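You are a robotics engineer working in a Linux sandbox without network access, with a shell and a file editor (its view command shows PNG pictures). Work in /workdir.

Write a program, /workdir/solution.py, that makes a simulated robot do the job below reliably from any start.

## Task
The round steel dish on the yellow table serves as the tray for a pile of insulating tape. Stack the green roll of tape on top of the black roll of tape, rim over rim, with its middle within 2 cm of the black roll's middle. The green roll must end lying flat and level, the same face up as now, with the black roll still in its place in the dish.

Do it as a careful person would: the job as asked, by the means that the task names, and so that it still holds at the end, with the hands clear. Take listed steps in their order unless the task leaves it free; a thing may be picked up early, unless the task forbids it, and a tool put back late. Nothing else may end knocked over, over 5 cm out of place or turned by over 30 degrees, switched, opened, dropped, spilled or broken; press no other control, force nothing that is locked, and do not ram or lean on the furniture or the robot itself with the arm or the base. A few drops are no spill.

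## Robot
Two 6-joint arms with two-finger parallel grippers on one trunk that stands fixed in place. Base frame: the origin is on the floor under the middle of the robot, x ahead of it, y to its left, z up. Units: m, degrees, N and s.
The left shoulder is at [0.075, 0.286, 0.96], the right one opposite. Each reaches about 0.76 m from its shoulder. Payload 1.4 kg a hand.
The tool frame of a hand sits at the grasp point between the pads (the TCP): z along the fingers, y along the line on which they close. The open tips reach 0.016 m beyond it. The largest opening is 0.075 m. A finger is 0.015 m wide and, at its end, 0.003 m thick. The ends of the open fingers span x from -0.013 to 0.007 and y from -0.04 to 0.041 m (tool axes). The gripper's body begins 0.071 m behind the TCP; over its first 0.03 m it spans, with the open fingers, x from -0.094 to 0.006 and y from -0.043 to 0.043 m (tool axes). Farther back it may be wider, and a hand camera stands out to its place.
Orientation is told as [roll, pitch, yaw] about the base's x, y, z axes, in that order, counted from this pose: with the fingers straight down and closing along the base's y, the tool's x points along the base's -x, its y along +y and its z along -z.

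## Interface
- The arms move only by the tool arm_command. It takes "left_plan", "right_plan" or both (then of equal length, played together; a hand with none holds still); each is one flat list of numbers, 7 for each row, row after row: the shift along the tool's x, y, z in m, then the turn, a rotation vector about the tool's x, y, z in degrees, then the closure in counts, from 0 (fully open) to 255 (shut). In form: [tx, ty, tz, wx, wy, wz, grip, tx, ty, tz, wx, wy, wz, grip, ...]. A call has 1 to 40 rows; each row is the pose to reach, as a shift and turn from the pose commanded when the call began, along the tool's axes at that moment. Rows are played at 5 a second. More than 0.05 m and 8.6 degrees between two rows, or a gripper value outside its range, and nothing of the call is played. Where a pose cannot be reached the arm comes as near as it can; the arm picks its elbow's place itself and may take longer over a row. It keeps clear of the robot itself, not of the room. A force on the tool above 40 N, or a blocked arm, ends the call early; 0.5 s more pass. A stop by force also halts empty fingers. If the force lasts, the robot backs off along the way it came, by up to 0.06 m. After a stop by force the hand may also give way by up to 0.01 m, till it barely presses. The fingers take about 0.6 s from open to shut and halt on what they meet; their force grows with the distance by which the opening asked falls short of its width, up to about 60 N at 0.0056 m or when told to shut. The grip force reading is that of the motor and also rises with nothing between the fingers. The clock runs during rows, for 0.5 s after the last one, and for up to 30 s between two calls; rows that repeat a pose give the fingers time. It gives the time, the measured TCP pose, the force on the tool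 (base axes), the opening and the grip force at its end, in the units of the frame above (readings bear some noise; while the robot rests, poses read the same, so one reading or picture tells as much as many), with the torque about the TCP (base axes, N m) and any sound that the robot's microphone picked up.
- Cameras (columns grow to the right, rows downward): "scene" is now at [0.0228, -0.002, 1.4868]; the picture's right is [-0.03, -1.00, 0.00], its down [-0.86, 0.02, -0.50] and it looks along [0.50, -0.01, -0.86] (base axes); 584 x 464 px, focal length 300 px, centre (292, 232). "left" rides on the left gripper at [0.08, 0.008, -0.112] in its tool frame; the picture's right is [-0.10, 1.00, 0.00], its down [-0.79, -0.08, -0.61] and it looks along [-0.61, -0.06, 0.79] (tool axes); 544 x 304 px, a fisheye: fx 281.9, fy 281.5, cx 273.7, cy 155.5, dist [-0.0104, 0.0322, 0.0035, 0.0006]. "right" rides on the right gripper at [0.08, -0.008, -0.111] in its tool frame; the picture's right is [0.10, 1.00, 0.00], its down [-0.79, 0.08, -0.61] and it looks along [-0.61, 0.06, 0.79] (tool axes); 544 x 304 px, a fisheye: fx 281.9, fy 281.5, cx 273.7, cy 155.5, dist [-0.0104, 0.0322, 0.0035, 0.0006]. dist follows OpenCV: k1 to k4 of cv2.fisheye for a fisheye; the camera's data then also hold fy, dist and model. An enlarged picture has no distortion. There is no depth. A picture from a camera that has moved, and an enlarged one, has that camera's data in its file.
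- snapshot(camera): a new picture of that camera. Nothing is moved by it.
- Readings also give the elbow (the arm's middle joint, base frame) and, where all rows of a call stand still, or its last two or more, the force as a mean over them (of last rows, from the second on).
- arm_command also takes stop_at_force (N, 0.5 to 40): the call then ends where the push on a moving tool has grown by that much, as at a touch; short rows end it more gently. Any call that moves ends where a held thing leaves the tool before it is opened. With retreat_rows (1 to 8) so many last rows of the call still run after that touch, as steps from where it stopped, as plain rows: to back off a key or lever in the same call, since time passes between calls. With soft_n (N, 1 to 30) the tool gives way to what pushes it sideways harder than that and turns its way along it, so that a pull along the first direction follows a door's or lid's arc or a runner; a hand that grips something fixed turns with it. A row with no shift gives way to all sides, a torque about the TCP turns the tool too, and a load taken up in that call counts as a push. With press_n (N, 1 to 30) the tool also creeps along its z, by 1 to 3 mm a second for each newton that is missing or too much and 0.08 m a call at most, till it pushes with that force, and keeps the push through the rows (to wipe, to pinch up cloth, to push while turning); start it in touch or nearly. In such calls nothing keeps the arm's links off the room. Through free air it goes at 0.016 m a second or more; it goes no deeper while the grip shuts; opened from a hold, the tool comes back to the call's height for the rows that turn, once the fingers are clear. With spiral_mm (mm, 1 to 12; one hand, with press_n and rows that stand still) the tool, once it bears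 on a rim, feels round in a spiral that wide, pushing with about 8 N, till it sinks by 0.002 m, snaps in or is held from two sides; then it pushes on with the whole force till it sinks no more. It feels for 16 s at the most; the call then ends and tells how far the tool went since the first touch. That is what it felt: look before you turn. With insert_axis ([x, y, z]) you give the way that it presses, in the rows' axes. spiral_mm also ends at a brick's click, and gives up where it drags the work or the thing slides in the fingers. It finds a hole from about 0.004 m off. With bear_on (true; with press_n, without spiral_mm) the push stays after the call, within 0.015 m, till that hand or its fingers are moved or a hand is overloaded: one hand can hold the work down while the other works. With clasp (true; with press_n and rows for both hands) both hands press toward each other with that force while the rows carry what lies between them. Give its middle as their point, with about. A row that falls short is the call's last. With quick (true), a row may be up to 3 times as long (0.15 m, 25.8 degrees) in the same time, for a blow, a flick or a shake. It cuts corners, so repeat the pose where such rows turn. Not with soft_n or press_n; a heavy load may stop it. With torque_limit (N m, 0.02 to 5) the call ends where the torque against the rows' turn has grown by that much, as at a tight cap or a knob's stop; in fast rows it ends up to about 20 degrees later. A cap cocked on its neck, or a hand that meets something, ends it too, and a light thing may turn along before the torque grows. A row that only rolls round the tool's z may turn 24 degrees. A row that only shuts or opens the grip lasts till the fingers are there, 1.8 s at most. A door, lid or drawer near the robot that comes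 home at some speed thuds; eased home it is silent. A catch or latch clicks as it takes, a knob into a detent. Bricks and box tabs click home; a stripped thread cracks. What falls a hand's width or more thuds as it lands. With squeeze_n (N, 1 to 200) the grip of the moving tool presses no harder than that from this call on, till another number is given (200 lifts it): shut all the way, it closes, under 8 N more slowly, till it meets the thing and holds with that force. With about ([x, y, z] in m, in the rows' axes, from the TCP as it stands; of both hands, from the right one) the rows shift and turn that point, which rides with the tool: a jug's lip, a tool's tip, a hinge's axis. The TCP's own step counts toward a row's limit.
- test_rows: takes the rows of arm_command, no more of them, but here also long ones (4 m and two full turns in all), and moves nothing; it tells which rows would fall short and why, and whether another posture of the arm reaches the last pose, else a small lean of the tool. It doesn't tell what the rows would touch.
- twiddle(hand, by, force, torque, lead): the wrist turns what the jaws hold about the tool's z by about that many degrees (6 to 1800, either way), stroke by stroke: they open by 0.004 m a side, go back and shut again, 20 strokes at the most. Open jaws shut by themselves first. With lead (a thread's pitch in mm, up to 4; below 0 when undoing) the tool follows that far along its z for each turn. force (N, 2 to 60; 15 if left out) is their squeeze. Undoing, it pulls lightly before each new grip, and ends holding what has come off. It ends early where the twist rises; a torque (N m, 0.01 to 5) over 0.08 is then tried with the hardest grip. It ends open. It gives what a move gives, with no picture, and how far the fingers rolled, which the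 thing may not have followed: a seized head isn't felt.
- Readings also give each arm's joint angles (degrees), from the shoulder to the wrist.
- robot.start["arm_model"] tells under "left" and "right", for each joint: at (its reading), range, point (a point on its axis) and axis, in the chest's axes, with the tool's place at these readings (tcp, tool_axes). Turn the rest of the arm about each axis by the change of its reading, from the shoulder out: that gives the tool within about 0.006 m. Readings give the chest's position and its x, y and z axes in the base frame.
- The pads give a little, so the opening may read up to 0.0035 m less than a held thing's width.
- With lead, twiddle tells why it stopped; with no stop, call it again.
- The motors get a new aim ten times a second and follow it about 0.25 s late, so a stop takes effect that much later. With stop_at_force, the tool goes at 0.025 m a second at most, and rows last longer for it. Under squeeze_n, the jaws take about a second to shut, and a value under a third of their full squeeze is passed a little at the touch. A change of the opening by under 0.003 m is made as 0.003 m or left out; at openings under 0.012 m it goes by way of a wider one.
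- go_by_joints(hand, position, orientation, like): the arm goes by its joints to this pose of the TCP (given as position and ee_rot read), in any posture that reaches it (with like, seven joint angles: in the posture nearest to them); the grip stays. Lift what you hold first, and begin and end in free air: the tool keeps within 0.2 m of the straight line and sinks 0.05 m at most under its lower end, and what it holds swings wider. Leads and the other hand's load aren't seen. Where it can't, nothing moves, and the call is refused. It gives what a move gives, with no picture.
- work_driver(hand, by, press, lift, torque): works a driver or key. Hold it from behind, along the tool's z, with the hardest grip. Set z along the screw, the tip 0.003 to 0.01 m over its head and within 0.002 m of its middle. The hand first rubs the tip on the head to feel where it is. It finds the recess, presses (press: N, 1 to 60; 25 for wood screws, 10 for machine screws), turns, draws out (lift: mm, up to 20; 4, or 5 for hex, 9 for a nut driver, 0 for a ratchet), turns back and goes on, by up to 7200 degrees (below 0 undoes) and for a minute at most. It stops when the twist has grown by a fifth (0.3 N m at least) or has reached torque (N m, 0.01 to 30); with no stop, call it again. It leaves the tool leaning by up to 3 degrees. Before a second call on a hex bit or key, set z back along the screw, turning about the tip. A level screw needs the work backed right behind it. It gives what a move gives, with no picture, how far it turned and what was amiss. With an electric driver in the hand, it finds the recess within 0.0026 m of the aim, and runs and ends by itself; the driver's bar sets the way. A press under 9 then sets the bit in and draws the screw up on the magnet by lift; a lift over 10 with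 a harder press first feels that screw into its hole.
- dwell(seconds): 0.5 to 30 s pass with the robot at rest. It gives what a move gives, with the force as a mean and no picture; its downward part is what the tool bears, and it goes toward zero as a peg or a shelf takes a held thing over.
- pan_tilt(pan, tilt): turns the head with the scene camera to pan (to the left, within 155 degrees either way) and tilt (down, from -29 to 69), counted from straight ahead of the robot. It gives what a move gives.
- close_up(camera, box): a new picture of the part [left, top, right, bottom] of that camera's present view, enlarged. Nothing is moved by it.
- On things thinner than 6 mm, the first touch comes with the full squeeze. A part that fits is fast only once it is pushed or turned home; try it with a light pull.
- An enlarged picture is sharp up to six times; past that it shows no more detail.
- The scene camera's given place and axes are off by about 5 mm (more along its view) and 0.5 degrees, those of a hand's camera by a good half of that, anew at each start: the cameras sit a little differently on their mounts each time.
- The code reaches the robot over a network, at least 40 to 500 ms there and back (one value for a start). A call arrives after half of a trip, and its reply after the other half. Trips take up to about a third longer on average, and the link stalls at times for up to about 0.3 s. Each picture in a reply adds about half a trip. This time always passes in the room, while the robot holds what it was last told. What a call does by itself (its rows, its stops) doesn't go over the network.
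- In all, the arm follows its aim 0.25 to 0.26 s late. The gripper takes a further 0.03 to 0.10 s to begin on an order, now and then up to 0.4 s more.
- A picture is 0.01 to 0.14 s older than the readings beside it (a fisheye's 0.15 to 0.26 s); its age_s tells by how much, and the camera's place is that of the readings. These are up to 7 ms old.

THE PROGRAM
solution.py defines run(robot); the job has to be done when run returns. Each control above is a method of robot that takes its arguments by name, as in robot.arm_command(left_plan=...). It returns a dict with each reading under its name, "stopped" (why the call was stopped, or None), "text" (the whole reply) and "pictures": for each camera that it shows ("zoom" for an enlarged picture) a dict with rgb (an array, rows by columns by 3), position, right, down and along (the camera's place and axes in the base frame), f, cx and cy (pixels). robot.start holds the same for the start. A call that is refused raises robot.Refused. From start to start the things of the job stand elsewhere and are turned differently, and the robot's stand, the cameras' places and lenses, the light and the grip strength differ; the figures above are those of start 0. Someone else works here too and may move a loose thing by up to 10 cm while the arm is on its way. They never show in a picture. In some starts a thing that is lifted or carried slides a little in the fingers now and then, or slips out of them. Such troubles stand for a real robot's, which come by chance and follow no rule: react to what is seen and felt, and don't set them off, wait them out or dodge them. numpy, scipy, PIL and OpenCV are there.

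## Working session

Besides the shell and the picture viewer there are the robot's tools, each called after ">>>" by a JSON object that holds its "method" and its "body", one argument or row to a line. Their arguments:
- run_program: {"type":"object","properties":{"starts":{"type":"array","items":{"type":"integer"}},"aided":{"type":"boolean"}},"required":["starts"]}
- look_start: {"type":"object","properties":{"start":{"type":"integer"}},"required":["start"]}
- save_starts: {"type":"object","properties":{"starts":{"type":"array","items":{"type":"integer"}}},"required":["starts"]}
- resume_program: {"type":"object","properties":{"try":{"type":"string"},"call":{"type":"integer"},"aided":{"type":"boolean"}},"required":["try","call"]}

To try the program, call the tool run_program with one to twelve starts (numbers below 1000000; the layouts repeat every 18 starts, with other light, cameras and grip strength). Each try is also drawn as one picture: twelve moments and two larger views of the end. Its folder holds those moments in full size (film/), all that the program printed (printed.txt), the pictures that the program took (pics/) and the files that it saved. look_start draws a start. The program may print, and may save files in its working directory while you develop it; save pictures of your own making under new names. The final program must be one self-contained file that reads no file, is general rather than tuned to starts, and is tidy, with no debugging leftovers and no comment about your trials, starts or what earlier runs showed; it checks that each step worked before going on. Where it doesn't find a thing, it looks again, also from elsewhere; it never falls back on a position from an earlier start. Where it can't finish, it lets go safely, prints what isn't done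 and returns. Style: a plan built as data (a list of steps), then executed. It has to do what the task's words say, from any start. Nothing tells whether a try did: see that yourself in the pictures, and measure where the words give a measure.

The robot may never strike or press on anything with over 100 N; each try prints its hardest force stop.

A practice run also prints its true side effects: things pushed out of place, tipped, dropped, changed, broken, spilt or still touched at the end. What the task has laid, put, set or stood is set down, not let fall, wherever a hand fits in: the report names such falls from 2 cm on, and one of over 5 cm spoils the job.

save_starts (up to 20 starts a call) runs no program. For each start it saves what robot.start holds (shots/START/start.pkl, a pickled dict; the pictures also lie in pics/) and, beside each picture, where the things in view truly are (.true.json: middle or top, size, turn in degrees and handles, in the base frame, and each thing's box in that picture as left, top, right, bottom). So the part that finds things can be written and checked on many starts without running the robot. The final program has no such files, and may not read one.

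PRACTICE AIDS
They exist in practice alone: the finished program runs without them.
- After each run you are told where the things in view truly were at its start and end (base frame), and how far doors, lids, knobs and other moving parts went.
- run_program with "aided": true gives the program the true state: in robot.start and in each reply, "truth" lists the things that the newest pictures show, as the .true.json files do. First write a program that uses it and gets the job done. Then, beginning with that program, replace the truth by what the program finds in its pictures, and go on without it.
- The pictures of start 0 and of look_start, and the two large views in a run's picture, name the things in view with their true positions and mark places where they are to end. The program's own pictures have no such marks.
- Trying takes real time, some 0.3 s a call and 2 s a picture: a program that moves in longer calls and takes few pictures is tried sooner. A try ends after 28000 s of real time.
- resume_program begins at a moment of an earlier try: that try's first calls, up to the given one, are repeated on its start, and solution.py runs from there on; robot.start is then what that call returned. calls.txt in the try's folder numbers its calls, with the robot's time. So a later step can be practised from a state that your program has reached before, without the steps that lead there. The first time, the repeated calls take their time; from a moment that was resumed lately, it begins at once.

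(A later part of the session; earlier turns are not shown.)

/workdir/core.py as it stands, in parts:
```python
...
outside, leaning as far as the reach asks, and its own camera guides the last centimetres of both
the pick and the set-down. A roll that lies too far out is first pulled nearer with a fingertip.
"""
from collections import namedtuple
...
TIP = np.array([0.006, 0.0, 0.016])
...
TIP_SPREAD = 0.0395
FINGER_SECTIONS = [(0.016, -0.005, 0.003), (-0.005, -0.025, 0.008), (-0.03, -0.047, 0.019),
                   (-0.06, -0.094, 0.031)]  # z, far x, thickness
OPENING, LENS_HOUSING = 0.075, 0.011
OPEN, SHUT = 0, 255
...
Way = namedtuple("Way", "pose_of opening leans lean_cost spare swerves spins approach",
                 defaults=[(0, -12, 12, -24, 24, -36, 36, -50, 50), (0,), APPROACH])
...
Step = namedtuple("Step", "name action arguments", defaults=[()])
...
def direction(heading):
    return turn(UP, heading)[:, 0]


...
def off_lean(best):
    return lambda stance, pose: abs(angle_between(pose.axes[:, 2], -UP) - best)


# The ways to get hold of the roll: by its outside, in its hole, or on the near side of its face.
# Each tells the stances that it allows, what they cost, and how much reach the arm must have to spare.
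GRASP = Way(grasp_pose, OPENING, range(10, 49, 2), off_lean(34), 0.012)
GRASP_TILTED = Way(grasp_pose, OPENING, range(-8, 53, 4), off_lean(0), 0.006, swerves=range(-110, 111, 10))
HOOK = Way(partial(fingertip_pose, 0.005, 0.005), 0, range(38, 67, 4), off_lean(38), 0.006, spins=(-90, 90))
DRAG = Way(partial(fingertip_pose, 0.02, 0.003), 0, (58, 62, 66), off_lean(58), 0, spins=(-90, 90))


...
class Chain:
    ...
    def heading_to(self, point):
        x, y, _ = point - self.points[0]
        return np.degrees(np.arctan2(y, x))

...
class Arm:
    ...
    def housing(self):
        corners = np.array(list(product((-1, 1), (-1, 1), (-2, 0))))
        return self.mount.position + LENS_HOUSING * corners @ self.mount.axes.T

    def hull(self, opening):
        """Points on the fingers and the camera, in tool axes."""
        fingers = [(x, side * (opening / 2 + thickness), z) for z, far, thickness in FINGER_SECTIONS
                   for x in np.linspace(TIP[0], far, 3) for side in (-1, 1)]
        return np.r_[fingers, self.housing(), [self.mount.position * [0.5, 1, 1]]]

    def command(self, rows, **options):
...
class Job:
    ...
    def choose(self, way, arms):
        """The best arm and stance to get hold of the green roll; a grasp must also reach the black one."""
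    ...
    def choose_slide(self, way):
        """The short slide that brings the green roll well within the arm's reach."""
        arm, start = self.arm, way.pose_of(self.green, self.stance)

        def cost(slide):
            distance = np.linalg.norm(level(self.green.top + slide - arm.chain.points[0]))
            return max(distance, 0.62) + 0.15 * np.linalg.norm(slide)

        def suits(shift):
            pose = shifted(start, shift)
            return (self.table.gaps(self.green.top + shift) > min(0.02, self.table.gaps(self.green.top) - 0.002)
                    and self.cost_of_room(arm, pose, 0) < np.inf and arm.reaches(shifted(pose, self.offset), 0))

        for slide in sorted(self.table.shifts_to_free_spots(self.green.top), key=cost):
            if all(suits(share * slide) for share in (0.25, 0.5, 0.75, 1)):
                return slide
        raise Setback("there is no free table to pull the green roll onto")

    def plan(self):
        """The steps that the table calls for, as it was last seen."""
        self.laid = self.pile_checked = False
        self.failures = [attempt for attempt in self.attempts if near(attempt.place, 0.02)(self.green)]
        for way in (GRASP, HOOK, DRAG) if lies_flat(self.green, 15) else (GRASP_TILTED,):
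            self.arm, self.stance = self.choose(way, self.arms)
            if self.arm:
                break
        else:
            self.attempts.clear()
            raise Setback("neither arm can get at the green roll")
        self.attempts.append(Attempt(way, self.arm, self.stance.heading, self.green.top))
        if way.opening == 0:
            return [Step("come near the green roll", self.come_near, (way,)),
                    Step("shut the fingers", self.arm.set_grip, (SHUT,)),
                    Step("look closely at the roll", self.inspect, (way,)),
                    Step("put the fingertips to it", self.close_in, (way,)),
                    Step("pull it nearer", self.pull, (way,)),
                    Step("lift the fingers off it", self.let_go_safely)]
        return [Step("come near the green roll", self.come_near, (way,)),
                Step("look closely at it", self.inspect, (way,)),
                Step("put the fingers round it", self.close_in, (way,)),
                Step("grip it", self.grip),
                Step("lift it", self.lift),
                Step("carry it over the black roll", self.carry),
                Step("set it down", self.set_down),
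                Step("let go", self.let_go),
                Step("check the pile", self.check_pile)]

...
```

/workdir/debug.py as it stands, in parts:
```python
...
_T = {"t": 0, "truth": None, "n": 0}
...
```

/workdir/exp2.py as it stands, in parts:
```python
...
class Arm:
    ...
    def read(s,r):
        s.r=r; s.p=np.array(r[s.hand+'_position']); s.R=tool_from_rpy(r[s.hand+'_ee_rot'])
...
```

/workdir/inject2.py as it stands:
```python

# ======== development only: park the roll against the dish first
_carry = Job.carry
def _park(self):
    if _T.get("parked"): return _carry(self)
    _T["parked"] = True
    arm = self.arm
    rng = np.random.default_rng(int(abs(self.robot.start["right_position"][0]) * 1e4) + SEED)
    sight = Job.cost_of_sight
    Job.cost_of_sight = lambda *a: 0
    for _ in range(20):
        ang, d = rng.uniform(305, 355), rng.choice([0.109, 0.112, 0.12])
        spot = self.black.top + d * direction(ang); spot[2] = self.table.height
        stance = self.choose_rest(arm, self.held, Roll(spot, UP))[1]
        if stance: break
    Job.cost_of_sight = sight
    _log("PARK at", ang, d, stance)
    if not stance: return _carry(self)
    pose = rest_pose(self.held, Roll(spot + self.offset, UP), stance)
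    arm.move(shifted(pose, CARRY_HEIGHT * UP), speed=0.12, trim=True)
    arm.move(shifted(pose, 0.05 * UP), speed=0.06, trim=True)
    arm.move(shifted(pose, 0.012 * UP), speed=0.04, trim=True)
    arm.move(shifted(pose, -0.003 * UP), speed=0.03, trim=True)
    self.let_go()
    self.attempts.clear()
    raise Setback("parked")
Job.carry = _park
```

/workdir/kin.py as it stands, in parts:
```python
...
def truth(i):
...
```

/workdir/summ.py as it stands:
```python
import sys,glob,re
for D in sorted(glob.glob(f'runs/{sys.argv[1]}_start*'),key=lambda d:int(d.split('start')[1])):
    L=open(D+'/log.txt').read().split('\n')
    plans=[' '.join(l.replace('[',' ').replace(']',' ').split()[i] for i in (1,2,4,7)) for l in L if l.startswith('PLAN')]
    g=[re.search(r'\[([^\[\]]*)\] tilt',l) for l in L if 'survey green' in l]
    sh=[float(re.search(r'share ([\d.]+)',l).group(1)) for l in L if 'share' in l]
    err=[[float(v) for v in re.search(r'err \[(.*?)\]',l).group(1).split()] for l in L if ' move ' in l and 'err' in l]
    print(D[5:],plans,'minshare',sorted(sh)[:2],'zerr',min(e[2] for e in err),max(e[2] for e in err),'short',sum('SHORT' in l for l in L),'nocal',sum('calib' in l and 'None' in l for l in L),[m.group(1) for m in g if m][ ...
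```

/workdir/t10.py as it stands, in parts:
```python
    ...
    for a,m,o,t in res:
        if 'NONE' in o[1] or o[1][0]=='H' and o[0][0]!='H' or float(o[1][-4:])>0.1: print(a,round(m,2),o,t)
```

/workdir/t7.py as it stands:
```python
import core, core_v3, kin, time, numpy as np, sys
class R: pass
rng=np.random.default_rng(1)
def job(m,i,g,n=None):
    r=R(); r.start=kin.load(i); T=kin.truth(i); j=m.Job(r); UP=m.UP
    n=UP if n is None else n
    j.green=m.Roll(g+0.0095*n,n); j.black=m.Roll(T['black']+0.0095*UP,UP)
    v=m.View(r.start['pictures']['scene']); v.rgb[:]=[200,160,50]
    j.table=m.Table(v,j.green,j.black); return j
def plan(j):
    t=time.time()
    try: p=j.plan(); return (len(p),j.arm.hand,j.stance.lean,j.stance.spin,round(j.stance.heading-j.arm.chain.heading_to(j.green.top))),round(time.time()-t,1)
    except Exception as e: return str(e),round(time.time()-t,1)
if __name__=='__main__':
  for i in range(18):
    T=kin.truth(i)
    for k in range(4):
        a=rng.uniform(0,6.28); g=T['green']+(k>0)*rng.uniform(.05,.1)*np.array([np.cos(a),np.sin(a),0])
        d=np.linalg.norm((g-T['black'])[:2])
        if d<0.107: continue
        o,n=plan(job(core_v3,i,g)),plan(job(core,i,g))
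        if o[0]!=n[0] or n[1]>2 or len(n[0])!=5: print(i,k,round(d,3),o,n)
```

>>> {"method": "run_program", "body": {
  "starts": [4,5,8,14,17,22],
  "aided": true
}}

```text
start 4: the program ran to its end; ended at 143 s after 92 calls; force stops 0; side effects: none; picture: runs/024_start4/film.png
truly, at the start (base frame, m): insulating tape middle [0.6, 0.104, 0.769], turned 90.0 degrees; insulating tape middle [0.497, 0.196, 0.783], turned -45.0 degrees; masking tape middle [0.317, 0.299, 0.772], turned -45.0 degrees; steel parts dish middle [0.497, 0.196, 0.781], turned -45.0 degrees; left table drawer middle [0.336, 0.357, 0.658], slid to 0.0 (shut 0.0, open 0.34); socket switch middle [0.298, 0.613, 0.794], turned to -12.0 degrees (shut -12.0, open 12.0); spinner knob middle [0.607, 0.496, 0.777], turned -45.0 degrees; parts tub middle [0.593, 0.536, 0.78], turned 173.0 degrees; guard nut middle [0.612, 0.559, 0.77], turned -37.0 degrees
truly, at the end (base frame, m): insulating tape middle [0.499, 0.196, 0.802], turned 102.0 degrees; insulating tape middle [0.497, 0.196, 0.783], turned -45.0 degrees; masking tape middle [0.317, 0.299, 0.772], turned -45.0 degrees; socket switch middle [0.298, 0.613, 0.794], turned to -12.0 degrees (shut -12.0, open 12.0); left table drawer middle [0.336, 0.357, 0.658], slid to 0.0 (shut 0.0, open 0.34); steel parts dish middle [0.497, 0.196, 0.781], turned -45.0 degrees; spinner knob middle [0.607, 0.496, 0.777], turned -45.0 degrees
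truly, parts that move: left table drawer slides from 0 (shut) to 340 (open) mm: 0 at the start, 0 to 0 on the way, 0 at the end; socket switch turns from -12 (shut) to 12 (open) degrees: -12 at the start, -12 to -12 on the way, -12 at the end; right table drawer slides from 0 (shut) to 340 (open) mm: 0 at the start, 0 to 0 on the way, 0 at the end; motor shaft turns from 0 (shut) to 360 (open) degrees: 0 at the start, 0 to 0 on the way, 0 at the end; ring clasp turns from 0 (shut) to 70 (open) degrees: 50 at the start, 50 to 50 on the way, 50 at the end; tilt knob turns from -180 (shut) to 90 (open) degrees: -0 at the start, -0 to -0 on the way, -0 at the end
could not carry it over the black roll: parked
The green roll lies on the black one.

start 5: the program ran to its end; ended at 79 s after 52 calls; force stops 0; side effects: none; picture: runs/024_start5/film.png
truly, at the start (base frame, m): insulating tape middle [0.677, 0.068, 0.769], turned 114.0 degrees; insulating tape middle [0.52, 0.173, 0.783], turned -45.0 degrees; masking tape middle [0.339, 0.276, 0.772], turned -45.0 degrees; steel parts dish middle [0.52, 0.173, 0.781], turned -45.0 degrees; left table drawer middle [0.406, 0.286, 0.658], slid to 0.0 (shut 0.0, open 0.34); socket switch middle [0.369, 0.542, 0.794], turned to -12.0 degrees (shut -12.0, open 12.0); spinner knob middle [0.678, 0.425, 0.777], turned -45.0 degrees
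truly, at the end (base frame, m): insulating tape middle [0.521, 0.176, 0.802], turned 138.0 degrees; insulating tape middle [0.52, 0.173, 0.783], turned -45.0 degrees; masking tape middle [0.339, 0.276, 0.772], turned -45.0 degrees; socket switch middle [0.369, 0.542, 0.794], turned to -12.0 degrees (shut -12.0, open 12.0); left table drawer middle [0.406, 0.286, 0.658], slid to 0.0 (shut 0.0, open 0.34); steel parts dish middle [0.52, 0.173, 0.781], turned -45.0 degrees
truly, parts that move: left table drawer slides from 0 (shut) to 340 (open) mm: 0 at the start, 0 to 0 on the way, 0 at the end; socket switch turns from -12 (shut) to 12 (open) degrees: -12 at the start, -12 to -12 on the way, -12 at the end; right table drawer slides from 0 (shut) to 340 (open) mm: 0 at the start, 0 to 0 on the way, 0 at the end; motor shaft turns from 0 (shut) to 360 (open) degrees: 0 at the start, 0 to 0 on the way, 0 at the end; ring clasp turns from 0 (shut) to 70 (open) degrees: 50 at the start, 50 to 50 on the way, 50 at the end; tilt knob turns from -180 (shut) to 90 (open) degrees: -0 at the start, -0 to -0 on the way, -0 at the end
could not look closely at it: the green roll has moved
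The green roll lies on the black one.

start 8: the program ran to its end; ended at 80 s after 69 calls; force stops 0; side effects: none; picture: runs/024_start8/film.png
truly, at the start (base frame, m): insulating tape middle [0.53, 0.028, 0.769], turned -143.0 degrees; insulating tape middle [0.433, 0.118, 0.783], turned -45.0 degrees; masking tape middle [0.253, 0.221, 0.772], turned -45.0 degrees; steel parts dish middle [0.433, 0.118, 0.781], turned -45.0 degrees; left table drawer middle [0.3, 0.251, 0.658], slid to 0.0 (shut 0.0, open 0.34); socket switch middle [0.263, 0.507, 0.794], turned to -12.0 degrees (shut -12.0, open 12.0); spinner knob middle [0.571, 0.39, 0.777], turned -45.0 degrees; parts tub middle [0.558, 0.43, 0.78], turned 173.0 degrees
truly, at the end (base frame, m): insulating tape middle [0.433, 0.118, 0.802], turned -161.0 degrees; insulating tape middle [0.432, 0.117, 0.783], turned -47.0 degrees; masking tape middle [0.253, 0.221, 0.772], turned -45.0 degrees; socket switch middle [0.263, 0.507, 0.794], turned to -12.0 degrees (shut -12.0, open 12.0); left table drawer middle [0.3, 0.251, 0.658], slid to 0.0 (shut 0.0, open 0.34); steel parts dish middle [0.432, 0.117, 0.781], turned -47.0 degrees; spinner knob middle [0.571, 0.39, 0.777], turned -45.0 degrees; parts tub middle [0.558, 0.43, 0.78], turned 173.0 degrees; guard nut middle [0.577, 0.453, 0.77], turned -37.0 degrees; off button middle [0.531, 0.596, 0.837], slid to -0.0 (shut 0.0, open 0.007); low speed button middle [0.545, 0.583, 0.839], slid to -0.0 (shut 0.0, open 0.007); medium speed button middle [0.559, 0.57, 0.841], slid to -0.0 (shut 0.0, open 0.007); high speed button middle [0.573, 0.557, 0.843], slid to -0.0 (shut 0.0, open 0.007)
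truly, parts that move: left table drawer slides from 0 (shut) to 340 (open) mm: 0 at the start, 0 to 0 on the way, 0 at the end; socket switch turns from -12 (shut) to 12 (open) degrees: -12 at the start, -12 to -12 on the way, -12 at the end; off button slides from 0 (shut) to 7 (open) mm: -0 at the start, -0 to -0 on the way, -0 at the end; low speed button slides from 0 (shut) to 7 (open) mm: -0 at the start, -0 to -0 on the way, -0 at the end; medium speed button slides from 0 (shut) to 7 (open) mm: -0 at the start, -0 to -0 on the way, -0 at the end; high speed button slides from 0 (shut) to 7 (open) mm: -0 at the start, -0 to -0 on the way, -0 at the end; right table drawer slides from 0 (shut) to 340 (open) mm: 0 at the start, 0 to 0 on the way, 0 at the end; motor shaft turns from 0 (shut) to 360 (open) degrees: 0 at the start, 0 to 0 on the way, 0 at the end
could not carry it over the black roll: parked
The green roll lies on the black one.

start 14: the program ran to its end; ended at 185 s after 124 calls; force stops 0; side effects: none; picture: runs/024_start14/film.png
truly, at the start (base frame, m): insulating tape middle [0.66, 0.005, 0.769], turned 102.0 degrees; insulating tape middle [0.537, 0.156, 0.783], turned -45.0 degrees; masking tape middle [0.357, 0.258, 0.772], turned -45.0 degrees; steel parts dish middle [0.537, 0.156, 0.781], turned -45.0 degrees; left table drawer middle [0.406, 0.286, 0.658], slid to 0.0 (shut 0.0, open 0.34); socket switch middle [0.369, 0.542, 0.794], turned to -12.0 degrees (shut -12.0, open 12.0)
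truly, at the end (base frame, m): insulating tape middle [0.54, 0.157, 0.802], turned 108.0 degrees; insulating tape middle [0.537, 0.156, 0.783], turned -45.0 degrees; masking tape middle [0.357, 0.258, 0.772], turned -45.0 degrees; socket switch middle [0.369, 0.542, 0.794], turned to -12.0 degrees (shut -12.0, open 12.0); left table drawer middle [0.406, 0.286, 0.658], slid to 0.0 (shut 0.0, open 0.34); steel parts dish middle [0.537, 0.156, 0.781], turned -45.0 degrees
truly, parts that move: left table drawer slides from 0 (shut) to 340 (open) mm: 0 at the start, 0 to 0 on the way, 0 at the end; socket switch turns from -12 (shut) to 12 (open) degrees: -12 at the start, -12 to -12 on the way, -12 at the end; right table drawer slides from 0 (shut) to 340 (open) mm: 0 at the start, 0 to 0 on the way, 0 at the end; ring clasp turns from 0 (shut) to 70 (open) degrees: 50 at the start, 50 to 50 on the way, 50 at the end; motor shaft turns from 0 (shut) to 360 (open) degrees: 0 at the start, 0 to 0 on the way, 0 at the end; tilt knob turns from -180 (shut) to 90 (open) degrees: -0 at the start, -0 to -0 on the way, -0 at the end
could not look closely at it: the green roll has moved
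could not carry it over the black roll: parked
The green roll lies on the black one.

start 17: the program ran to its end; ended at 181 s after 117 calls; force stops 0; side effects: none; picture: runs/024_start17/film.png
truly, at the start (base frame, m): insulating tape middle [0.711, -0.03, 0.769], turned 88.0 degrees; insulating tape middle [0.558, 0.063, 0.783], turned -45.0 degrees; masking tape middle [0.378, 0.166, 0.772], turned -45.0 degrees; steel parts dish middle [0.558, 0.063, 0.781], turned -45.0 degrees; left table drawer middle [0.406, 0.286, 0.658], slid to 0.0 (shut 0.0, open 0.34); socket switch middle [0.369, 0.542, 0.794], turned to -12.0 degrees (shut -12.0, open 12.0); spinner knob middle [0.677, 0.426, 0.777], turned -45.0 degrees
truly, at the end (base frame, m): insulating tape middle [0.556, 0.066, 0.802], turned 53.0 degrees; insulating tape middle [0.556, 0.065, 0.783], turned -44.0 degrees; masking tape middle [0.378, 0.166, 0.772], turned -45.0 degrees; socket switch middle [0.369, 0.542, 0.794], turned to -12.0 degrees (shut -12.0, open 12.0); left table drawer middle [0.406, 0.286, 0.658], slid to 0.0 (shut 0.0, open 0.34)
truly, parts that move: left table drawer slides from 0 (shut) to 340 (open) mm: 0 at the start, 0 to 0 on the way, 0 at the end; socket switch turns from -12 (shut) to 12 (open) degrees: -12 at the start, -12 to -12 on the way, -12 at the end; right table drawer slides from 0 (shut) to 340 (open) mm: 0 at the start, 0 to 0 on the way, 0 at the end; ring clasp turns from 0 (shut) to 70 (open) degrees: 50 at the start, 50 to 50 on the way, 50 at the end
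could not carry it over the black roll: parked
could not grip it: the fingers are not round the green roll
The green roll lies on the black one.

start 22: the program ran to its end; ended at 106 s after 86 calls; force stops 0; side effects: none; picture: runs/024_start22/film.png
truly, at the start (base frame, m): insulating tape middle [0.6, 0.104, 0.769], turned 90.0 degrees; insulating tape middle [0.497, 0.196, 0.783], turned -45.0 degrees; masking tape middle [0.317, 0.299, 0.772], turned -45.0 degrees; steel parts dish middle [0.497, 0.196, 0.781], turned -45.0 degrees; left table drawer middle [0.336, 0.357, 0.658], slid to 0.0 (shut 0.0, open 0.34); socket switch middle [0.298, 0.613, 0.794], turned to -12.0 degrees (shut -12.0, open 12.0); spinner knob middle [0.607, 0.496, 0.777], turned -45.0 degrees; parts tub middle [0.593, 0.536, 0.78], turned 173.0 degrees
truly, at the end (base frame, m): insulating tape middle [0.499, 0.196, 0.802], turned 80.0 degrees; insulating tape middle [0.497, 0.196, 0.783], turned -45.0 degrees; masking tape middle [0.317, 0.299, 0.772], turned -45.0 degrees; left table drawer middle [0.336, 0.357, 0.658], slid to 0.0 (shut 0.0, open 0.34); socket switch middle [0.298, 0.613, 0.794], turned to -12.0 degrees (shut -12.0, open 12.0); steel parts dish middle [0.497, 0.196, 0.781], turned -45.0 degrees; spinner knob middle [0.607, 0.496, 0.777], turned -45.0 degrees; parts tub middle [0.593, 0.536, 0.78], turned 173.0 degrees
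truly, parts that move: left table drawer slides from 0 (shut) to 340 (open) mm: 0 at the start, 0 to 0 on the way, 0 at the end; socket switch turns from -12 (shut) to 12 (open) degrees: -12 at the start, -12 to -12 on the way, -12 at the end; right table drawer slides from 0 (shut) to 340 (open) mm: 0 at the start, 0 to 0 on the way, 0 at the end; motor shaft turns from 0 (shut) to 360 (open) degrees: 0 at the start, 0 to 0 on the way, 0 at the end; ring clasp turns from 0 (shut) to 70 (open) degrees: 50 at the start, 50 to 50 on the way, 50 at the end; tilt knob turns from -180 (shut) to 90 (open) degrees: -0 at the start, -0 to -0 on the way, -0 at the end
could not carry it over the black roll: parked
could not look closely at the roll: the right hand does not see the green roll where it lay
The green roll lies on the black one.
```

```bash
cd /workdir && python summ.py 024; grep -h PARK runs/024_start*/log.txt; sed -n '/SETBACK could not carry/,$p' runs/024_start17/log.txt | cut -c1-200 | head -64
```

```text
024_start4 ['9 left 28. 0', '6 right 38. 12', '9 left 26. -24'] minshare [0.6, 0.62] zerr -12.9 10.0 short 0 nocal 2 ['0.58, 0.124, 0.769', '0.544, 0.071, 0.769']
024_start5 ['9 left 46. 24', '9 right 48. 0'] minshare [0.9, 0.91] zerr -15.0 16.2 short 0 nocal 3 ['0.669, -0.011, 0.769']
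024_start8 ['9 left 24. 0', '9 left 12. 12'] minshare [0.0, 0.0] zerr -12.2 11.6 short 0 nocal 0 ['0.517, 0.047, 0.769']
024_start14 ['9 right 48. 0', '6 right 42. 0', '9 left 30. 0', '6 right 54. 24', '9 left 30. 0'] minshare [0.54, 0.72] zerr -17.4 19.5 short 0 nocal 1 ['0.711, -0.007, 0.769', '0.591, 0.015, 0.769', '0.635, 0.098, 0.769', '0.593, 0.014, 0.769']
024_start17 ['6 right 38. -12', '9 right 38. 0', '9 right 46. 0', '9 right 44. 24'] minshare [0.0, 0.76] zerr -20.1 16.8 short 0 nocal 0 ['0.654, -0.062, 0.769', '0.648, -0.021, 0.769', '0.648, -0.021, 0.769']
024_start22 ['9 left 28. 0', '6 right 38. 12', '9 left 28. 0'] minshare [0.6, 0.62] zerr -15.2 10.4 short 0 nocal 1 ['0.579, 0.123, 0.769', '0.568, 0.063, 0.769']
PARK at 329.5613984909887 0.112 Stance(heading=np.float64(-31.674694569266336), lean=0, spin=0)
PARK at 317.53352525835544 0.12 Stance(heading=np.float64(1.3789067041938914), lean=6, spin=0)
PARK at 319.18058954419377 0.109 Stance(heading=np.float64(-43.39879462895826), lean=0, spin=0)
PARK at 319.6802818524048 0.109 Stance(heading=np.float64(-43.0444703060298), lean=0, spin=0)
PARK at 340.19388261785775 0.12 None
PARK at 320.2804659948699 0.109 Stance(heading=np.float64(-39.746950740645275), lean=0, spin=0)
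SETBACK could not carry it over the black roll: parked
STEP #53 let go safely [21.3 36.   0. ]
STEP #53 take the hands away [21.3 36.   0. ]
  #54 90.1 move r to [584.5 -17.9 916.4] err [  1.3  -1.4 -15.4] [-0.7  1.2 -0. ] F [-0.4, -0.9, -3.2] w 0.0749 elb 55.0
  #55 94.1 move r to [ 260.2 -329.9  999.1] err [ 4.1 -1.   1.6] [-0.3 -0.6 -0.2] F [2.0, 0.6, 1.5] w 0.0749 elb 115.2
STEP #55 find the rolls [21.3 36.   0. ]
  #60 survey green [647.3 -28.  766.5] [ 0.  0. 57.] black [551.1  58.  786. ] [0.648, -0.021, 0.769] tilt 0 | [0.556, 0.064, 0.783] tilt 0
PLAN 9 right [24.8 46.   0. ] swerve 0
STEP #60 come near the green roll [24.8 46.   0. ]
  #61 102.5 move r to [553.3 -63.2 876.9] err [ 1.1 -3.3  2.4] [-0.2  0.3 -0.6] F [-4.6, -2.0, 0.9] w 0.0749 elb 91.8
  #62 locate green [650.  -18.6 780. ] skew [ 0.6  0.6 -0.1] share 0.96 [0.648, -0.021, 0.769] tilt 0 | [0.556, 0.064, 0.783] tilt 0
STEP #62 look closely at it [24.8 46.   0. ]
  #63 104.7 move r to [578.9 -51.5 850.9] err [ 0.2 -3.8  2.6] [-0.2  0.  -0.5] F [-4.1, -2.1, 0.5] w 0.0749 elb 85.0
  #64 locate green [650.5 -19.  779.8] skew [ 0.6  0.6 -0.2] share 0.97 [0.648, -0.021, 0.769] tilt 0 | [0.556, 0.064, 0.783] tilt 0
  #65 107.2 move r to [598.9 -42.9 829.9] err [-0.7 -2.6  2.1] [-0.2 -0.2 -0.5] F [-5.2, -2.5, 0.2] w 0.0749 elb 78.4
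  #66 locate green [649.4 -17.8 780.9] skew [ 0.6  0.7 -0.2] share 0.97 [0.648, -0.021, 0.769] tilt 0 | [0.556, 0.064, 0.783] tilt 0
STEP #66 put the fingers round it [24.8 46.   0. ]
  #67 109.7 move r to [619.4 -31.7 808.1] err [ 3.7 -0.2  2.4] [ 0.1 -0.9 -0.3] F [-5.3, -3.8, 1.1] w 0.0749 elb 68.5
  #68 locate green [648.2 -15.9 781.2] skew [ 0.6  0.6 -0.2] share 1.0 [0.648, -0.021, 0.769] tilt 0 | [0.556, 0.064, 0.783] tilt 0
  #69 111.7 move r to [620.8 -28.6 805.5] err [ 1.  -1.   1.8] [ 0.1 -0.6 -0.2] F [1.9, 0.4, 0.6] w 0.0749 elb 68.3
  #70 locate green [648.  -15.9 781.3] skew [ 0.6  0.6 -0.2] share 1.0 [0.648, -0.021, 0.769] tilt 0 | [0.556, 0.064, 0.783] tilt 0
  #71 114.8 move r to [642.1 -18.6 782.8] err [ 7.7  1.9 10.2] [ 0.6 -2.3 -0.5] F [-10.0, -6.1, 3.5] w 0.0745 elb 55.6
STEP #71 grip it [24.8 46.   0. ]
  #72 locate green [646.9 -14.3 781.4] skew [ 0.7  0.6 -0.3] share 0.99 [0.648, -0.021, 0.769] tilt 0 | [0.556, 0.064, 0.783] tilt 0
  #73 117.1 move r to [641.  -17.  782.9] err [11.4  0.4  8.7] [ 1.3 -4.2 -1. ] F [3.4, -0.9, 2.5] w 0.0745 elb 58.1
  #74 locate green [646.8 -14.  781.3] skew [ 0.7  0.6 -0.3] share 0.96 [0.648, -0.021, 0.769] tilt 0 | [0.556, 0.064, 0.783] tilt 0
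  #75 119.3 move r to [640.9 -16.7 782.7] err [10.1 -1.   9.2] [ 2.1 -5.3 -1.7] F [7.9, 2.3, 2.4] w 0.0745 elb 61.6
  #76 locate green [646.5 -13.7 781.3] skew [ 0.7  0.6 -0.4] share 0.96 [0.648, -0.021, 0.769] tilt 0 | [0.556, 0.064, 0.783] tilt 0
SETBACK could not grip it: the fingers are not round the green roll
STEP #76 let go safely [24.8 46.   0. ]
STEP #76 take the hands away [24.8 46.   0. ]
  #77 121.8 move r to [621.2 -30.  866.8] err [ 2.3 -0.7 -6. ] [-0.1  0.2 -0.1] F [4.1, 1.9, -0.2] w 0.0749 elb 72.5
  #78 126.2 move r to [ 260.2 -329.9  999.1] err [-0.1 -0.9 -3.4] [ 0.1  0.7 -0.1] F [-0.4, 0.0, -1.3] w 0.0749 elb 116.1
STEP #78 find the rolls [24.8 46.   0. ]
  #83 survey green [647.3 -28.  766.5] [ 0.  0. 57.] black [550.5  58.2 785.8] [0.648, -0.021, 0.769] tilt 0 | [0.556, 0.065, 0.783] tilt 0
PLAN 9 right [48.8 44.   0. ] swerve 24
STEP #83 come near the green roll [48.8 44.   0. ]
  #84 134.5 move r to [582.3 -96.9 882.2] err [-2.  -3.7  2.6] [-0.1  0.  -0.6] F [-5.0, -1.4, 0.4] w 0.0749 elb 78.0
  #85 locate green [649.9 -17.9 779.3] skew [0.3 0.  0.1] share 0.95 [0.648, -0.021, 0.769] tilt 0 | [0.556, 0.065, 0.783] tilt 0
STEP #85 look closely at it [48.8 44.   0. ]
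  #86 136.7 move r to [600.1 -74.9 852.9] err [-0.9 -2.9  1.5] [0.4 0.3 0.1] F [-6.5, -2.4, 0.7] w 0.0749 elb 70.4
  #87 locate green [649.2 -17.4 779.8] skew [0.3 0.  0.1] share 0.95 [0.648, -0.021, 0.769] tilt 0 | [0.556, 0.065, 0.783] tilt 0
  #88 139.2 move r to [614.4 -57.2 833.7] err [ 2.  -3.   5.9] [ 0.2 -0.6  0.1] F [4.4, -0.1, 0.5] w 0.0749 elb 58.8
  #89 locate green [648.7 -16.9 779.7] skew [0.3 0.1 0.1] share 0.93 [0.648, -0.021, 0.769] tilt 0 | [0.556, 0.065, 0.783] tilt 0
STEP #89 put the fingers round it [48.8 42.   0. ]
  #90 141.6 move r to [628.4 -40.1 809.1] err [-0.   1.6  1.6] [ 0.2 -0.6  0.1] F [-7.4, -3.6, 0.0] w 0.0749 elb 50.3
  #91 locate green [647.6 -16.1 780.7] skew [0.3 0.2 0.1] share 0.99 [0.648, -0.021, 0.769] tilt 0 | [0.556, 0.065, 0.783] tilt 0
  #92 144.6 move r to [643.7 -20.6 782.6] err [ 3.5  0.4 -0.8] [ 0.2 -0.7  0.1] F [-7.0, -3.7, 0.8] w 0.0749 elb 30.6
STEP #92 grip it [48.8 42.   0. ]
  #93 locate green [646.6 -15.3 780.9] skew [0.3 0.2 0. ] share 0.94 [0.648, -0.021, 0.769] tilt 0 | [0.556, 0.065, 0.783] tilt 0
  #94 grip 255 0.0593 51.8 [0.648, -0.024, 0.77] tilt 1 | [0.556, 0.065, 0.783] tilt 0
STEP #94 lift it [48.8 42.   0. ]
  #95 149.5 move r to [637.7 -29.6 843.7] err [ -3.9   0.1 -20.1] [-0.7  1.8 -0.2] F [1.4, 0.6, -3.3] w 0.0593 elb 32.7
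  #96 held [-3.6  0.1  1. ] lean/roll [42.7 -0.3] base [635.1 -27.1 825.6] share 0.9 [0.634, -0.03, 0.813] tilt 3 | [0.556, 0.065, 0.783] tilt 0
  #97 151.7 move r to [630.3 -32.7 844.9] err [ 2.2  0.9 16.2] [-0.  -0.1 -0.2] F [2.9, 2.1, -1.0] w 0.0593 elb 24.4
  #98 held [-3.5  0.1  1. ] lean/roll [42.7 -0.3] base [633.6 -29.1 862.4] share 0.89 [0.634, -0.031, 0.851] tilt 3 | [0.556, 0.065, 0.783] tilt 0
STEP #98 carry it over the black roll [48.8 42.   0. ]
  #99 154.9 move r to [533.7  55.  861.4] err [ -0.6  -5.  -13.6] [-1.   1.3  0.2] F [7.0, 4.4, -0.7] w 0.0589 elb 71.0
  #100 held [1.9 0.1 4.4] lean/roll [36.  0.] base [533.3  51.1 843.8] share 0.87 [0.535, 0.046, 0.83] tilt 5 | [0.556, 0.065, 0.783] tilt 0
  #100 locate black [552.4  68.9 799. ] skew [0.3 0.2 0. ] share 0 [0.535, 0.046, 0.83] tilt 5 | [0.556, 0.065, 0.783] tilt 0
  #101 157.5 move r to [547.6  65.2 877.7] err [ 1.4  1.1 12. ] [-0.2 -0.  -0. ] F [-6.8, -5.7, -1.0] w 0.0589 elb 35.7
  #102 held [1.9 0.1 4.5] lean/roll [36. -0.] base [548.8  66.6 885.4] share 0.91 [0.551, 0.062, 0.872] tilt 1 | [0.556, 0.065, 0.783] tilt 0
  #102 locate black [553.9  69.2 796.7] skew [ 0.4  0.8 -0. ] share 0.86 [0.551, 0.062, 0.872] tilt 1 | [0.556, 0.065, 0.783] tilt 0
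  #103 159.8 move r to [549.   65.5 850.4] err [3.  2.  3.7] [-0.2 -0.2  0. ] F [1.2, 2.0, 1.0] w 0.0589 elb 43.9
```

```bash
cd /workdir && sed -n '/SETBACK could not carry/,$p' runs/024_start22/log.txt | cut -c1-200 | head -42
```

```text
SETBACK could not carry it over the black roll: parked
STEP #28 let go safely [-20.5  28.    0. ]
STEP #28 take the hands away [-20.5  28.    0. ]
  #29 37.6 move l to [546.8 151.6 923.2] err [ -2.2  -0.6 -10.1] [0.5 0.9 0.1] F [0.2, -0.5, -2.1] w 0.0747 elb 67.3
  #30 40.8 move l to [259.8 330.1 999. ] err [ 2.9 -0.5  1.3] [-0.1 -0.3 -0.2] F [1.9, -1.0, 0.7] w 0.0747 elb 114.7
STEP #30 find the rolls [-20.5  28.    0. ]
  #35 survey green [578.2 117.3 774.3] [ 0.  0. 57.] black [492.9 189.8 792.1] [0.579, 0.123, 0.769] tilt 0 | [0.497, 0.196, 0.783] tilt 0
PLAN 6 right [50.8 38.  90. ] swerve 12
STEP #35 come near the green roll [50.8 38.  90. ]
  #36 47.0 move r to [517.4  45.4 894.6] err [-0.3 -3.2  4.2] [-0.1 -0.4 -0. ] F [-0.2, -0.7, 0.7] w 0.075 elb 76.0
  calib right None
  #37 locate green [575.5 130.1 787.7] skew [3.1 0.9 0.7] share 0.94 [0.579, 0.123, 0.769] tilt 0 | [0.497, 0.196, 0.783] tilt 0
STEP #37 shut the fingers 
  #38 grip 255 0.0 33.0 [0.579, 0.123, 0.769] tilt 0 | [0.497, 0.196, 0.783] tilt 0
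STEP #38 look closely at the roll [50.8 38.  90. ]
  #39 50.5 move r to [526.4  71.4 874.2] err [-1.  -3.   4.7] [ 0.3 -0.   0.3] F [-5.3, -3.3, 0.9] w 0.0 elb 74.9
  #40 locate green [574.5 130.2 788.5] skew [2.9 0.9 0.7] share 0.93 [0.579, 0.123, 0.769] tilt 0 | [0.497, 0.196, 0.783] tilt 0
  #41 52.4 move r to [547.1  79.1 851.2] err [0.3 0.2 5.4] [ 0.4 -0.7 -0.4] F [-8.7, -3.0, 0.3] w 0.0 elb 55.3
   SETBACK locate the right hand does not see the green roll where it lay [0.568, 0.063, 0.769] tilt 0 | [0.497, 0.196, 0.783] tilt 0
SETBACK could not look closely at the roll: the right hand does not see the green roll where it lay
STEP #42 let go safely [62.8 38.  90. ]
  #43 grip 255 0.0 32.5 [0.568, 0.063, 0.769] tilt 0 | [0.497, 0.196, 0.783] tilt 0
  #44 56.6 move r to [544.6  73.8 924.4] err [ -1.3   0.8 -12.4] [-0.6  1.  -0.1] F [-0.4, 0.7, -2.3] w 0.0 elb 47.9
  #45 grip 0 0.075 0.0 [0.568, 0.063, 0.769] tilt 0 | [0.497, 0.196, 0.783] tilt 0
  #46 60.7 move r to [528.9  47.4 974.7] err [ -0.9   2.2 -12.3] [-0.8  0.9 -0.3] F [8.6, 5.1, 0.3] w 0.075 elb 50.4
STEP #46 take the hands away [62.8 38.  90. ]
  #47 64.5 move r to [ 260.  -329.9  999. ] err [2.3 1.6 1.3] [ 0.3 -0.3  0.1] F [2.8, 0.2, 1.3] w 0.075 elb 115.3
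STEP #47 find the rolls [62.8 38.  90. ]
  #52 survey green [566.   56.7 776. ] [ 0.  0. 57.] black [492.9 189.8 792.2] [0.568, 0.063, 0.769] tilt 0 | [0.497, 0.196, 0.783] tilt 0
PLAN 9 left [-25.7  28.    0. ] swerve 0
STEP #52 come near the green roll [-25.7  28.    0. ]
  #53 70.6 move l to [499.3  99.9 916.7] err [-1.1  2.6  2.9] [ 0.1 -0.1  0.5] F [-5.7, 1.9, -0.1] w 0.0747 elb 79.3
  #54 locate green [569.2  60.5 777.1] skew [ 0.4 -0.5 -0.2] share 0.96 [0.568, 0.063, 0.769] tilt 0 | [0.497, 0.196, 0.783] tilt 0
STEP #54 look closely at it [-25.7  28.    0. ]
  #55 72.3 move l to [523.1  82.6 868.4] err [-2.6  2.3  1.5] [ 0.1  0.2 -0.1] F [-5.2, 3.5, -0.1] w 0.0747 elb 76.1
  #56 locate green [569.6  61.1 777.4] skew [ 0.3 -0.4 -0.2] share 0.87 [0.568, 0.063, 0.769] tilt 0 | [0.497, 0.196, 0.783] tilt 0
  #57 74.0 move l to [536.2  77.2 842.2] err [-3.8  1.8  2.6] [ 0.3  0.4 -0.2] F [-5.3, 2.3, 0.2] w 0.0747 elb 73.7
  #58 locate green [569.8  61.3 777.7] skew [ 0.3 -0.4 -0.2] share 0.92 [0.568, 0.063, 0.769] tilt 0 | [0.497, 0.196, 0.783] tilt 0
STEP #58 put the fingers round it [-25.7  28.    0. ]
  #59 75.9 move l to [550.4  70.6 813.3] err [ 0.6  0.4 -0.1] [ 0.2  0.3 -0.1] F [-5.9, 2.6, 1.8] w 0.0747 elb 68.1
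  #60 locate green [570.   62.3 778. ] skew [ 0.4 -0.5 -0.2] share 0.93 [0.568, 0.063, 0.769] tilt 0 | [0.497, 0.196, 0.783] tilt 0
  #61 78.3 move l to [566.2  64.1 781. ] err [ 0.9 -0.7  1.3] [ 0.1  0.1 -0.1] F [-6.1, 2.9, 1.5] w 0.0747 elb 61.8
```

```bash
cd /workdir && cp core.py core_v6.py && python - <<'EOF'
s=open('core.py').read()
def rep(a,b):
    global s
    assert s.count(a)==1,(s.count(a),a)
    s=s.replace(a,b)
rep('''FINGER_SECTIONS = [(0.016, -0.005, 0.003), (-0.005, -0.025, 0.008), (-0.03, -0.047, 0.019),
                   (-0.06, -0.094, 0.031)]  # z, far x, thickness
''','''FINGER_SECTIONS = np.array([(-0.06, -0.094, 0.031), (-0.03, -0.047, 0.019), (-0.005, -0.025, 0.008),
                            (0.016, -0.005, 0.003)])  # z, far x, thickness
''')
rep('''        fingers = [(x, side * (opening / 2 + thickness), z) for z, far, thickness in FINGER_SECTIONS
                   for x in np.linspace(TIP[0], far, 3) for side in (-1, 1)]
        return np.r_[fingers, self.housing(), [self.mount.position * [0.5, 1, 1]]]
''','''        z = np.linspace(FINGER_SECTIONS[0, 0], TIP[2], 16)
        far, thickness = (np.interp(z, FINGER_SECTIONS[:, 0], column) for column in FINGER_SECTIONS.T[1:])
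        edges = [np.c_[TIP[0] + across * (far - TIP[0]), side * (opening / 2 + out * thickness), z]
                 for across, out in ((0, 0), (0, 0.5), (0, 1), (0.25, 1), (0.5, 1), (1, 1)) for side in (-1, 1)]
        return np.vstack([*edges, self.housing(), self.mount.position * [0.5, 1, 1]])
''')
open('core.py','w').write(s)
EOF
cat t8.py; sed -i 's/core_v5/core_v6/g; s/Pool(8)/Pool(2)/' t10.py; sed -i "s/if 'NONE' in o\[1\] or o\[1\]\[0\]=='H' and o\[0\]\[0\]!='H' or float(o\[1\]\[-4:\])>0.1:/if o[0]!=o[1] or 'NONE' in o[1]:/" t10.py; time python t10.py
```

```text
from t7 import *
m=core
for i in range(0,18):
    T=kin.truth(i); u=m.unit(m.level(T['green']-T['black'])); out=[]
    for name,d,z,tilt in (('A',0.025,0.802,0),('b',0.037,0.798,31),('B',0.035,0.798,31),('C',0.047,0.808,-11),('D',0.054,0.803,-48)):
        g=np.r_[(T['black']+d*u)[:2],z]; n=np.cos(np.radians(tilt))*m.UP+np.sin(np.radians(tilt))*u
        j=job(m,i,g,n); p=plan(j)
        if len(p[0])==5:
            pose=m.grasp_pose(j.green,j.stance)
            out.append(f"{name} {p[0][0]}{p[0][1][0]} rel{p[0][2]} sw{p[0][4]} abs{m.angle_between(pose.axes[:,2],-m.UP):.0f} c{j.cost_of(j.arm,pose,0.075):.0f}")
        else: out.append(name+' none')
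    print(i,' | '.join(out))
105 cases; changed 39 max t 4.8
(1, 0.108, 300) 0.07 ['Gr34/+50 h0.00', 'Gr36/+50 h0.00'] 0.3
(1, 0.14, 300) 0.05 ['Gl30/ +0 h0.00', 'Gl28/-12 h0.00'] 0.5
(1, 0.14, 320) 0.1 ['Gl34/ +0 h0.00', 'Gl28/ +0 h0.00'] 0.4
(2, 0.14, 300) 0.09 ['Gl30/ +0 h0.00', 'Gl28/-12 h0.00'] 0.6
(2, 0.14, 320) 0.09 ['Gl34/ +0 h0.00', 'Gl28/ +0 h0.00'] 0.4
(4, 0.108, 0) 0.09 ['Hl38/ +0 h0.17', '   NONE      '] 0.4
(4, 0.108, 340) 0.06 ['Hr42/+12 h0.00', 'Hr58/+24 h0.29'] 0.6
(4, 0.12, 0) 0.09 ['Gl26/ +0 h0.21', 'Gl22/+12 h0.21'] 0.7
(4, 0.12, 320) 0.02 ['Gl24/-12 h0.21', 'Gl22/-24 h0.17'] 0.3
(4, 0.14, 280) 0.09 ['Gl30/-24 h0.00', 'Gl30/-36 h0.00'] 2.1
(4, 0.14, 300) 0.04 ['Gl30/-12 h0.00', 'Gl30/-24 h0.00'] 0.5
(4, 0.14, 320) 0.0 ['Gl30/ +0 h0.00', 'Gl30/-12 h0.00'] 0.4
(5, 0.108, 340) 0.09 ['Hl42/-12 h0.21', '   NONE      '] 0.6
(5, 0.12, 300) 0.1 ['Gl26/-24 h0.21', 'Gl26/-36 h0.21'] 0.4
(5, 0.12, 340) 0.08 ['Gl38/-50 h0.08', 'Hr46/ +0 h0.21'] 0.9
(5, 0.14, 300) 0.09 ['Gl30/-12 h0.00', 'Gl30/-24 h0.00'] 0.4
(5, 0.14, 320) 0.05 ['Gl30/ +0 h0.00', 'Gl34/-12 h0.00'] 0.4
(6, 0.12, 280) 0.09 ['Gr34/+36 h0.00', 'Gr34/+50 h0.00'] 0.6
(6, 0.14, 280) 0.09 ['Gr34/+12 h0.00', 'Gr34/+24 h0.00'] 0.4
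(7, 0.14, 260) 0.05 ['Gr48/ +0 h0.00', 'Gr48/+12 h0.00'] 3.1
(8, 0.108, 320) 0.03 ['Gl14/+24 h0.21', 'Hr38/+36 h0.00'] 0.2
(8, 0.108, 340) 0.05 ['Gl14/-24 h0.21', 'Gl12/-24 h0.21'] 0.2
(8, 0.12, 0) 0.09 ['Gl12/ +0 h0.00', 'Gl12/+12 h0.00'] 0.3
(8, 0.12, 300) 0.04 ['Gl16/-12 h0.04', 'Gl12/-12 h0.00'] 0.4
(8, 0.12, 320) 0.01 ['Gl26/ +0 h0.21', 'Gl14/ +0 h0.04'] 0.3
(8, 0.12, 340) 0.05 ['Gl16/-12 h0.00', 'Gl14/ +0 h0.04'] 0.3
(8, 0.14, 0) 0.1 ['Gl30/ +0 h0.00', 'Gl28/ +0 h0.00'] 0.4
(8, 0.14, 300) 0.04 ['Gl30/ +0 h0.00', 'Gl28/-12 h0.00'] 0.5
(10, 0.14, 260) 0.06 ['Gr48/ +0 h0.00', 'Gr48/+12 h0.00'] 3.2
(13, 0.12, 300) 0.1 ['Gl26/-24 h0.21', 'Gr40/+50 h0.00'] 0.6
(13, 0.14, 300) 0.08 ['Gl30/-12 h0.00', 'Gl28/-12 h0.00'] 0.4
(13, 0.14, 320) 0.09 ['Gl32/ +0 h0.00', 'Gl28/ +0 h0.00'] 0.4
(14, 0.12, 300) 0.08 ['Gl34/+12 h0.12', 'Gr46/+36 h0.00'] 0.6
(14, 0.14, 280) 0.1 ['Gl30/-24 h0.00', 'Gl28/-36 h0.00'] 2.1
(14, 0.14, 300) 0.06 ['Gl34/-24 h0.00', 'Gl32/-24 h0.00'] 0.5
(17, 0.108, 0) 0.1 ['Hl38/+12 h0.17', '   NONE      '] 0.3
(17, 0.108, 340) 0.08 ['Hr38/+24 h0.00', 'Hr58/+36 h0.29'] 0.4
(17, 0.12, 0) 0.1 ['Gl48/-24 h0.21', '   NONE      '] 1.1
(17, 0.12, 300) 0.09 ['Gr38/-36 h0.00', 'Gr46/+50 h0.00'] 0.6
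real	1m28.337s
user	2m50.547s
sys	0m0.374s
```

```bash
cd /workdir && cat > t11.py <<'EOF'
import core, kin, numpy as np
from core import *
from t7 import job
for i,d,ang in [(4,0.108,0),(4,0.108,340),(4,0.108,350),(5,0.108,340),(5,0.108,350),(17,0.108,0),(17,0.108,350),(17,0.108,340),(17,0.12,0),(17,0.114,0),(17,0.114,10),(14,0.108,335),(14,0.108,345)]:
    T=kin.truth(i); g=T['black']+d*direction(ang); g[2]=T['green'][2]
    j=job(core,i,g); out=[]
    for way in (HOOK._replace(leans=range(14,67,4)), HOOK._replace(leans=range(14,67,4),pose_of=partial(fingertip_pose,-0.005,0.005)), HOOK._replace(leans=range(14,67,4),swerves=range(-72,73,12)),HOOK._replace(leans=range(14,67,4),spins=(-90,90,0))):
        j.arm,j.stance=j.choose(way,j.arms)
        if j.arm is None: out.append('none'); continue
        try: sl=(j.choose_slide(way)*1e3).round()[:2]
        except Setback as e: sl='noslide'
        out.append(f"{j.arm.hand[0]}{j.stance.lean}/{j.stance.heading-j.arm.chain.heading_to(g):.0f}/{j.stance.spin} {sl}")
    print(i,d,ang,round(np.linalg.norm(g[:2]-T['green'][:2]),2),' | '.join(out))
EOF
python t11.py
```

```text
4 0.108 0 0.09 l14/12/90 [34. 22.] | l22/0/90 [40.  4.] | l14/12/90 [34. 22.] | l34/-50/0 [40.  4.]
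4 0.108 340 0.06 l14/0/-90 [ 25. -32.] | l18/0/-90 [ 25. -32.] | l14/0/-90 [ 25. -32.] | l14/0/-90 [ 25. -32.]
4 0.108 350 0.07 l14/0/90 [40. -2.] | l22/0/90 [40. -2.] | l14/0/90 [40. -2.] | l14/0/90 [40. -2.]
5 0.108 340 0.09 l14/0/-90 [-13. -69.] | l18/0/-90 [ 13. -38.] | l14/0/-90 [-13. -69.] | l14/0/-90 [-13. -69.]
5 0.108 350 0.1 l14/0/90 [22. 66.] | l22/0/90 [37. 16.] | l14/0/90 [22. 66.] | l14/0/90 [22. 66.]
17 0.108 0 0.1 none | none | none | none
17 0.108 350 0.09 none | none | none | none
17 0.108 340 0.08 none | none | none | r50/24/0 [-32. -95.]
17 0.12 0 0.1 none | l34/0/-90 [-17.  99.] | none | l42/-24/0 [-17.  99.]
17 0.114 0 0.1 none | l30/24/-90 [-12.  99.] | none | none
17 0.114 10 0.12 l38/-24/-90 [-8. 69.] | l30/0/-90 [-8. 69.] | l38/-24/-90 [-8. 69.] | l38/-24/-90 [-8. 69.]
14 0.108 335 0.11 none | l22/0/-90 [-21. -67.] | none | none
14 0.108 345 0.12 none | l22/0/90 [27. 64.] | none | none
```

```bash
cd /workdir && sed -i 's/    for way in (HOOK._replace.*/    for way in (HOOK._replace(leans=range(18,67,4)), HOOK._replace(leans=range(14,67,4),pose_of=partial(fingertip_pose,-0.022,0.003)),HOOK._replace(leans=range(14,67,4),spare=0,pose_of=partial(fingertip_pose,-0.022,0.003)),HOOK._replace(leans=range(14,67,2),spare=0.002,pose_of=partial(fingertip_pose,-0.006,0.005))):/' t11.py && python t11.py
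```

```text
4 0.108 0 0.09 l22/-36/-90 [26. 31.] | l14/0/-90 [17. 68.] | l14/0/-90 [17. 68.] | l26/0/90 [40.  4.]
4 0.108 340 0.06 l18/24/90 [38. 12.] | l14/0/90 [-15. -68.] | l14/0/90 [-15. -68.] | l20/0/-90 [ 25. -32.]
4 0.108 350 0.07 l18/36/90 [30. 63.] | l14/0/90 [30. 63.] | l14/0/90 [30. 63.] | l24/0/90 [40. -2.]
5 0.108 340 0.09 none | l26/0/-90 [ 25. -31.] | l18/0/-90 [-15. -68.] | l20/0/90 [ 17. -36.]
5 0.108 350 0.1 none | l26/0/90 [37. 16.] | l18/0/-90 [-25. -97.] | l26/0/90 [37. 16.]
17 0.108 0 0.1 none | l34/12/-90 [-14.  99.] | l34/0/90 [13. 69.] | none
17 0.108 350 0.09 none | l34/24/-90 [ -5. 130.] | l34/0/90 [16. 99.] | none
17 0.108 340 0.08 none | l34/24/-90 [ 18. 159.] | l34/-12/90 [ -69. -110.] | none
17 0.12 0 0.1 none | l38/0/-90 [-17.  99.] | l38/0/-90 [-17.  99.] | l32/0/-90 [-17.  99.]
17 0.114 0 0.1 none | l34/24/-90 [-16.  99.] | l34/0/90 [ -4. 100.] | l28/24/-90 [-16.  99.]
17 0.114 10 0.12 l38/-24/-90 [-8. 69.] | l34/24/-90 [-8. 69.] | l34/24/-90 [-8. 69.] | l38/-24/-90 [-8. 69.]
14 0.108 335 0.11 none | l26/0/-90 [-21. -67.] | l22/0/90 [-48. -88.] | l22/0/-90 [-21. -67.]
14 0.108 345 0.12 none | l26/0/90 [27. 64.] | l22/0/90 [27. 96.] | l24/0/90 [27. 64.]
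```

```bash
cd /workdir && python - <<'EOF'
s=open('core.py').read()
def rep(a,b):
    global s
    assert s.count(a)==1,(s.count(a),a)
    s=s.replace(a,b)
rep("# The ways to get hold of the roll: by its outside, in its hole, or on the near side of its face.","# The ways to get hold of the roll: by its outside, in its hole, or on the near or the far side of its face.")
rep("0, range(38, 67, 4), off_lean(38), 0.006, spins=(-90, 90))","0, range(14, 67, 4), off_lean(38), 0.006, spins=(-90, 90))")
rep('''DRAG = Way(partial(fingertip_pose, 0.02, 0.003), 0, (58, 62, 66), off_lean(58), 0, spins=(-90, 90))
''','''DRAG_NEAR = Way(partial(fingertip_pose, 0.02, 0.003), 0, (58, 62, 66), off_lean(58), 0, spins=(-90, 90))
DRAG_FAR = Way(partial(fingertip_pose, -0.022, 0.003), 0, range(14, 51, 4), off_lean(34), 0.003, spins=(-90, 90))
''')
rep("for way in (GRASP, HOOK, DRAG) if","for way in (GRASP, HOOK, DRAG_NEAR, DRAG_FAR) if")
rep('''the pick and the set-down. A roll that lies too far out is first pulled nearer with a fingertip.
''','''the pick and the set-down. A roll that lies too far out, or too close behind the dish, is first
pulled onto free table with a fingertip. After a setback the job goes on from a fresh look.
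''')
rep('Step("pull it nearer", self.pull','Step("pull it to a better place", self.pull')
rep('"""The short slide that brings the green roll well within the arm\'s reach."""','"""The short slide that brings the green roll onto free table, well within the arm\'s reach."""')
open('core.py','w').write(s)
EOF
cat > inject3.py <<'EOF'

# ======== development only: force the far-side drag after parking
_choose = Job.choose
def _forced(self, way, arms):
    if _T.get("parked") and not _T.get("pulled") and way.pose_of is not DRAG_FAR.pose_of: return None, None
    return _choose(self, way, arms)
Job.choose = _forced
_pull = Job.pull
def _pulled(self, way):
    if _T.get("parked"): _T["pulled"] = True
    return _pull(self, way)
Job.pull = _pulled
EOF
(cat core.py debug.py; echo "SEED=2"; cat inject2.py inject3.py) > solution.py; python t10.py | grep -c NONE
```

```text
0
```

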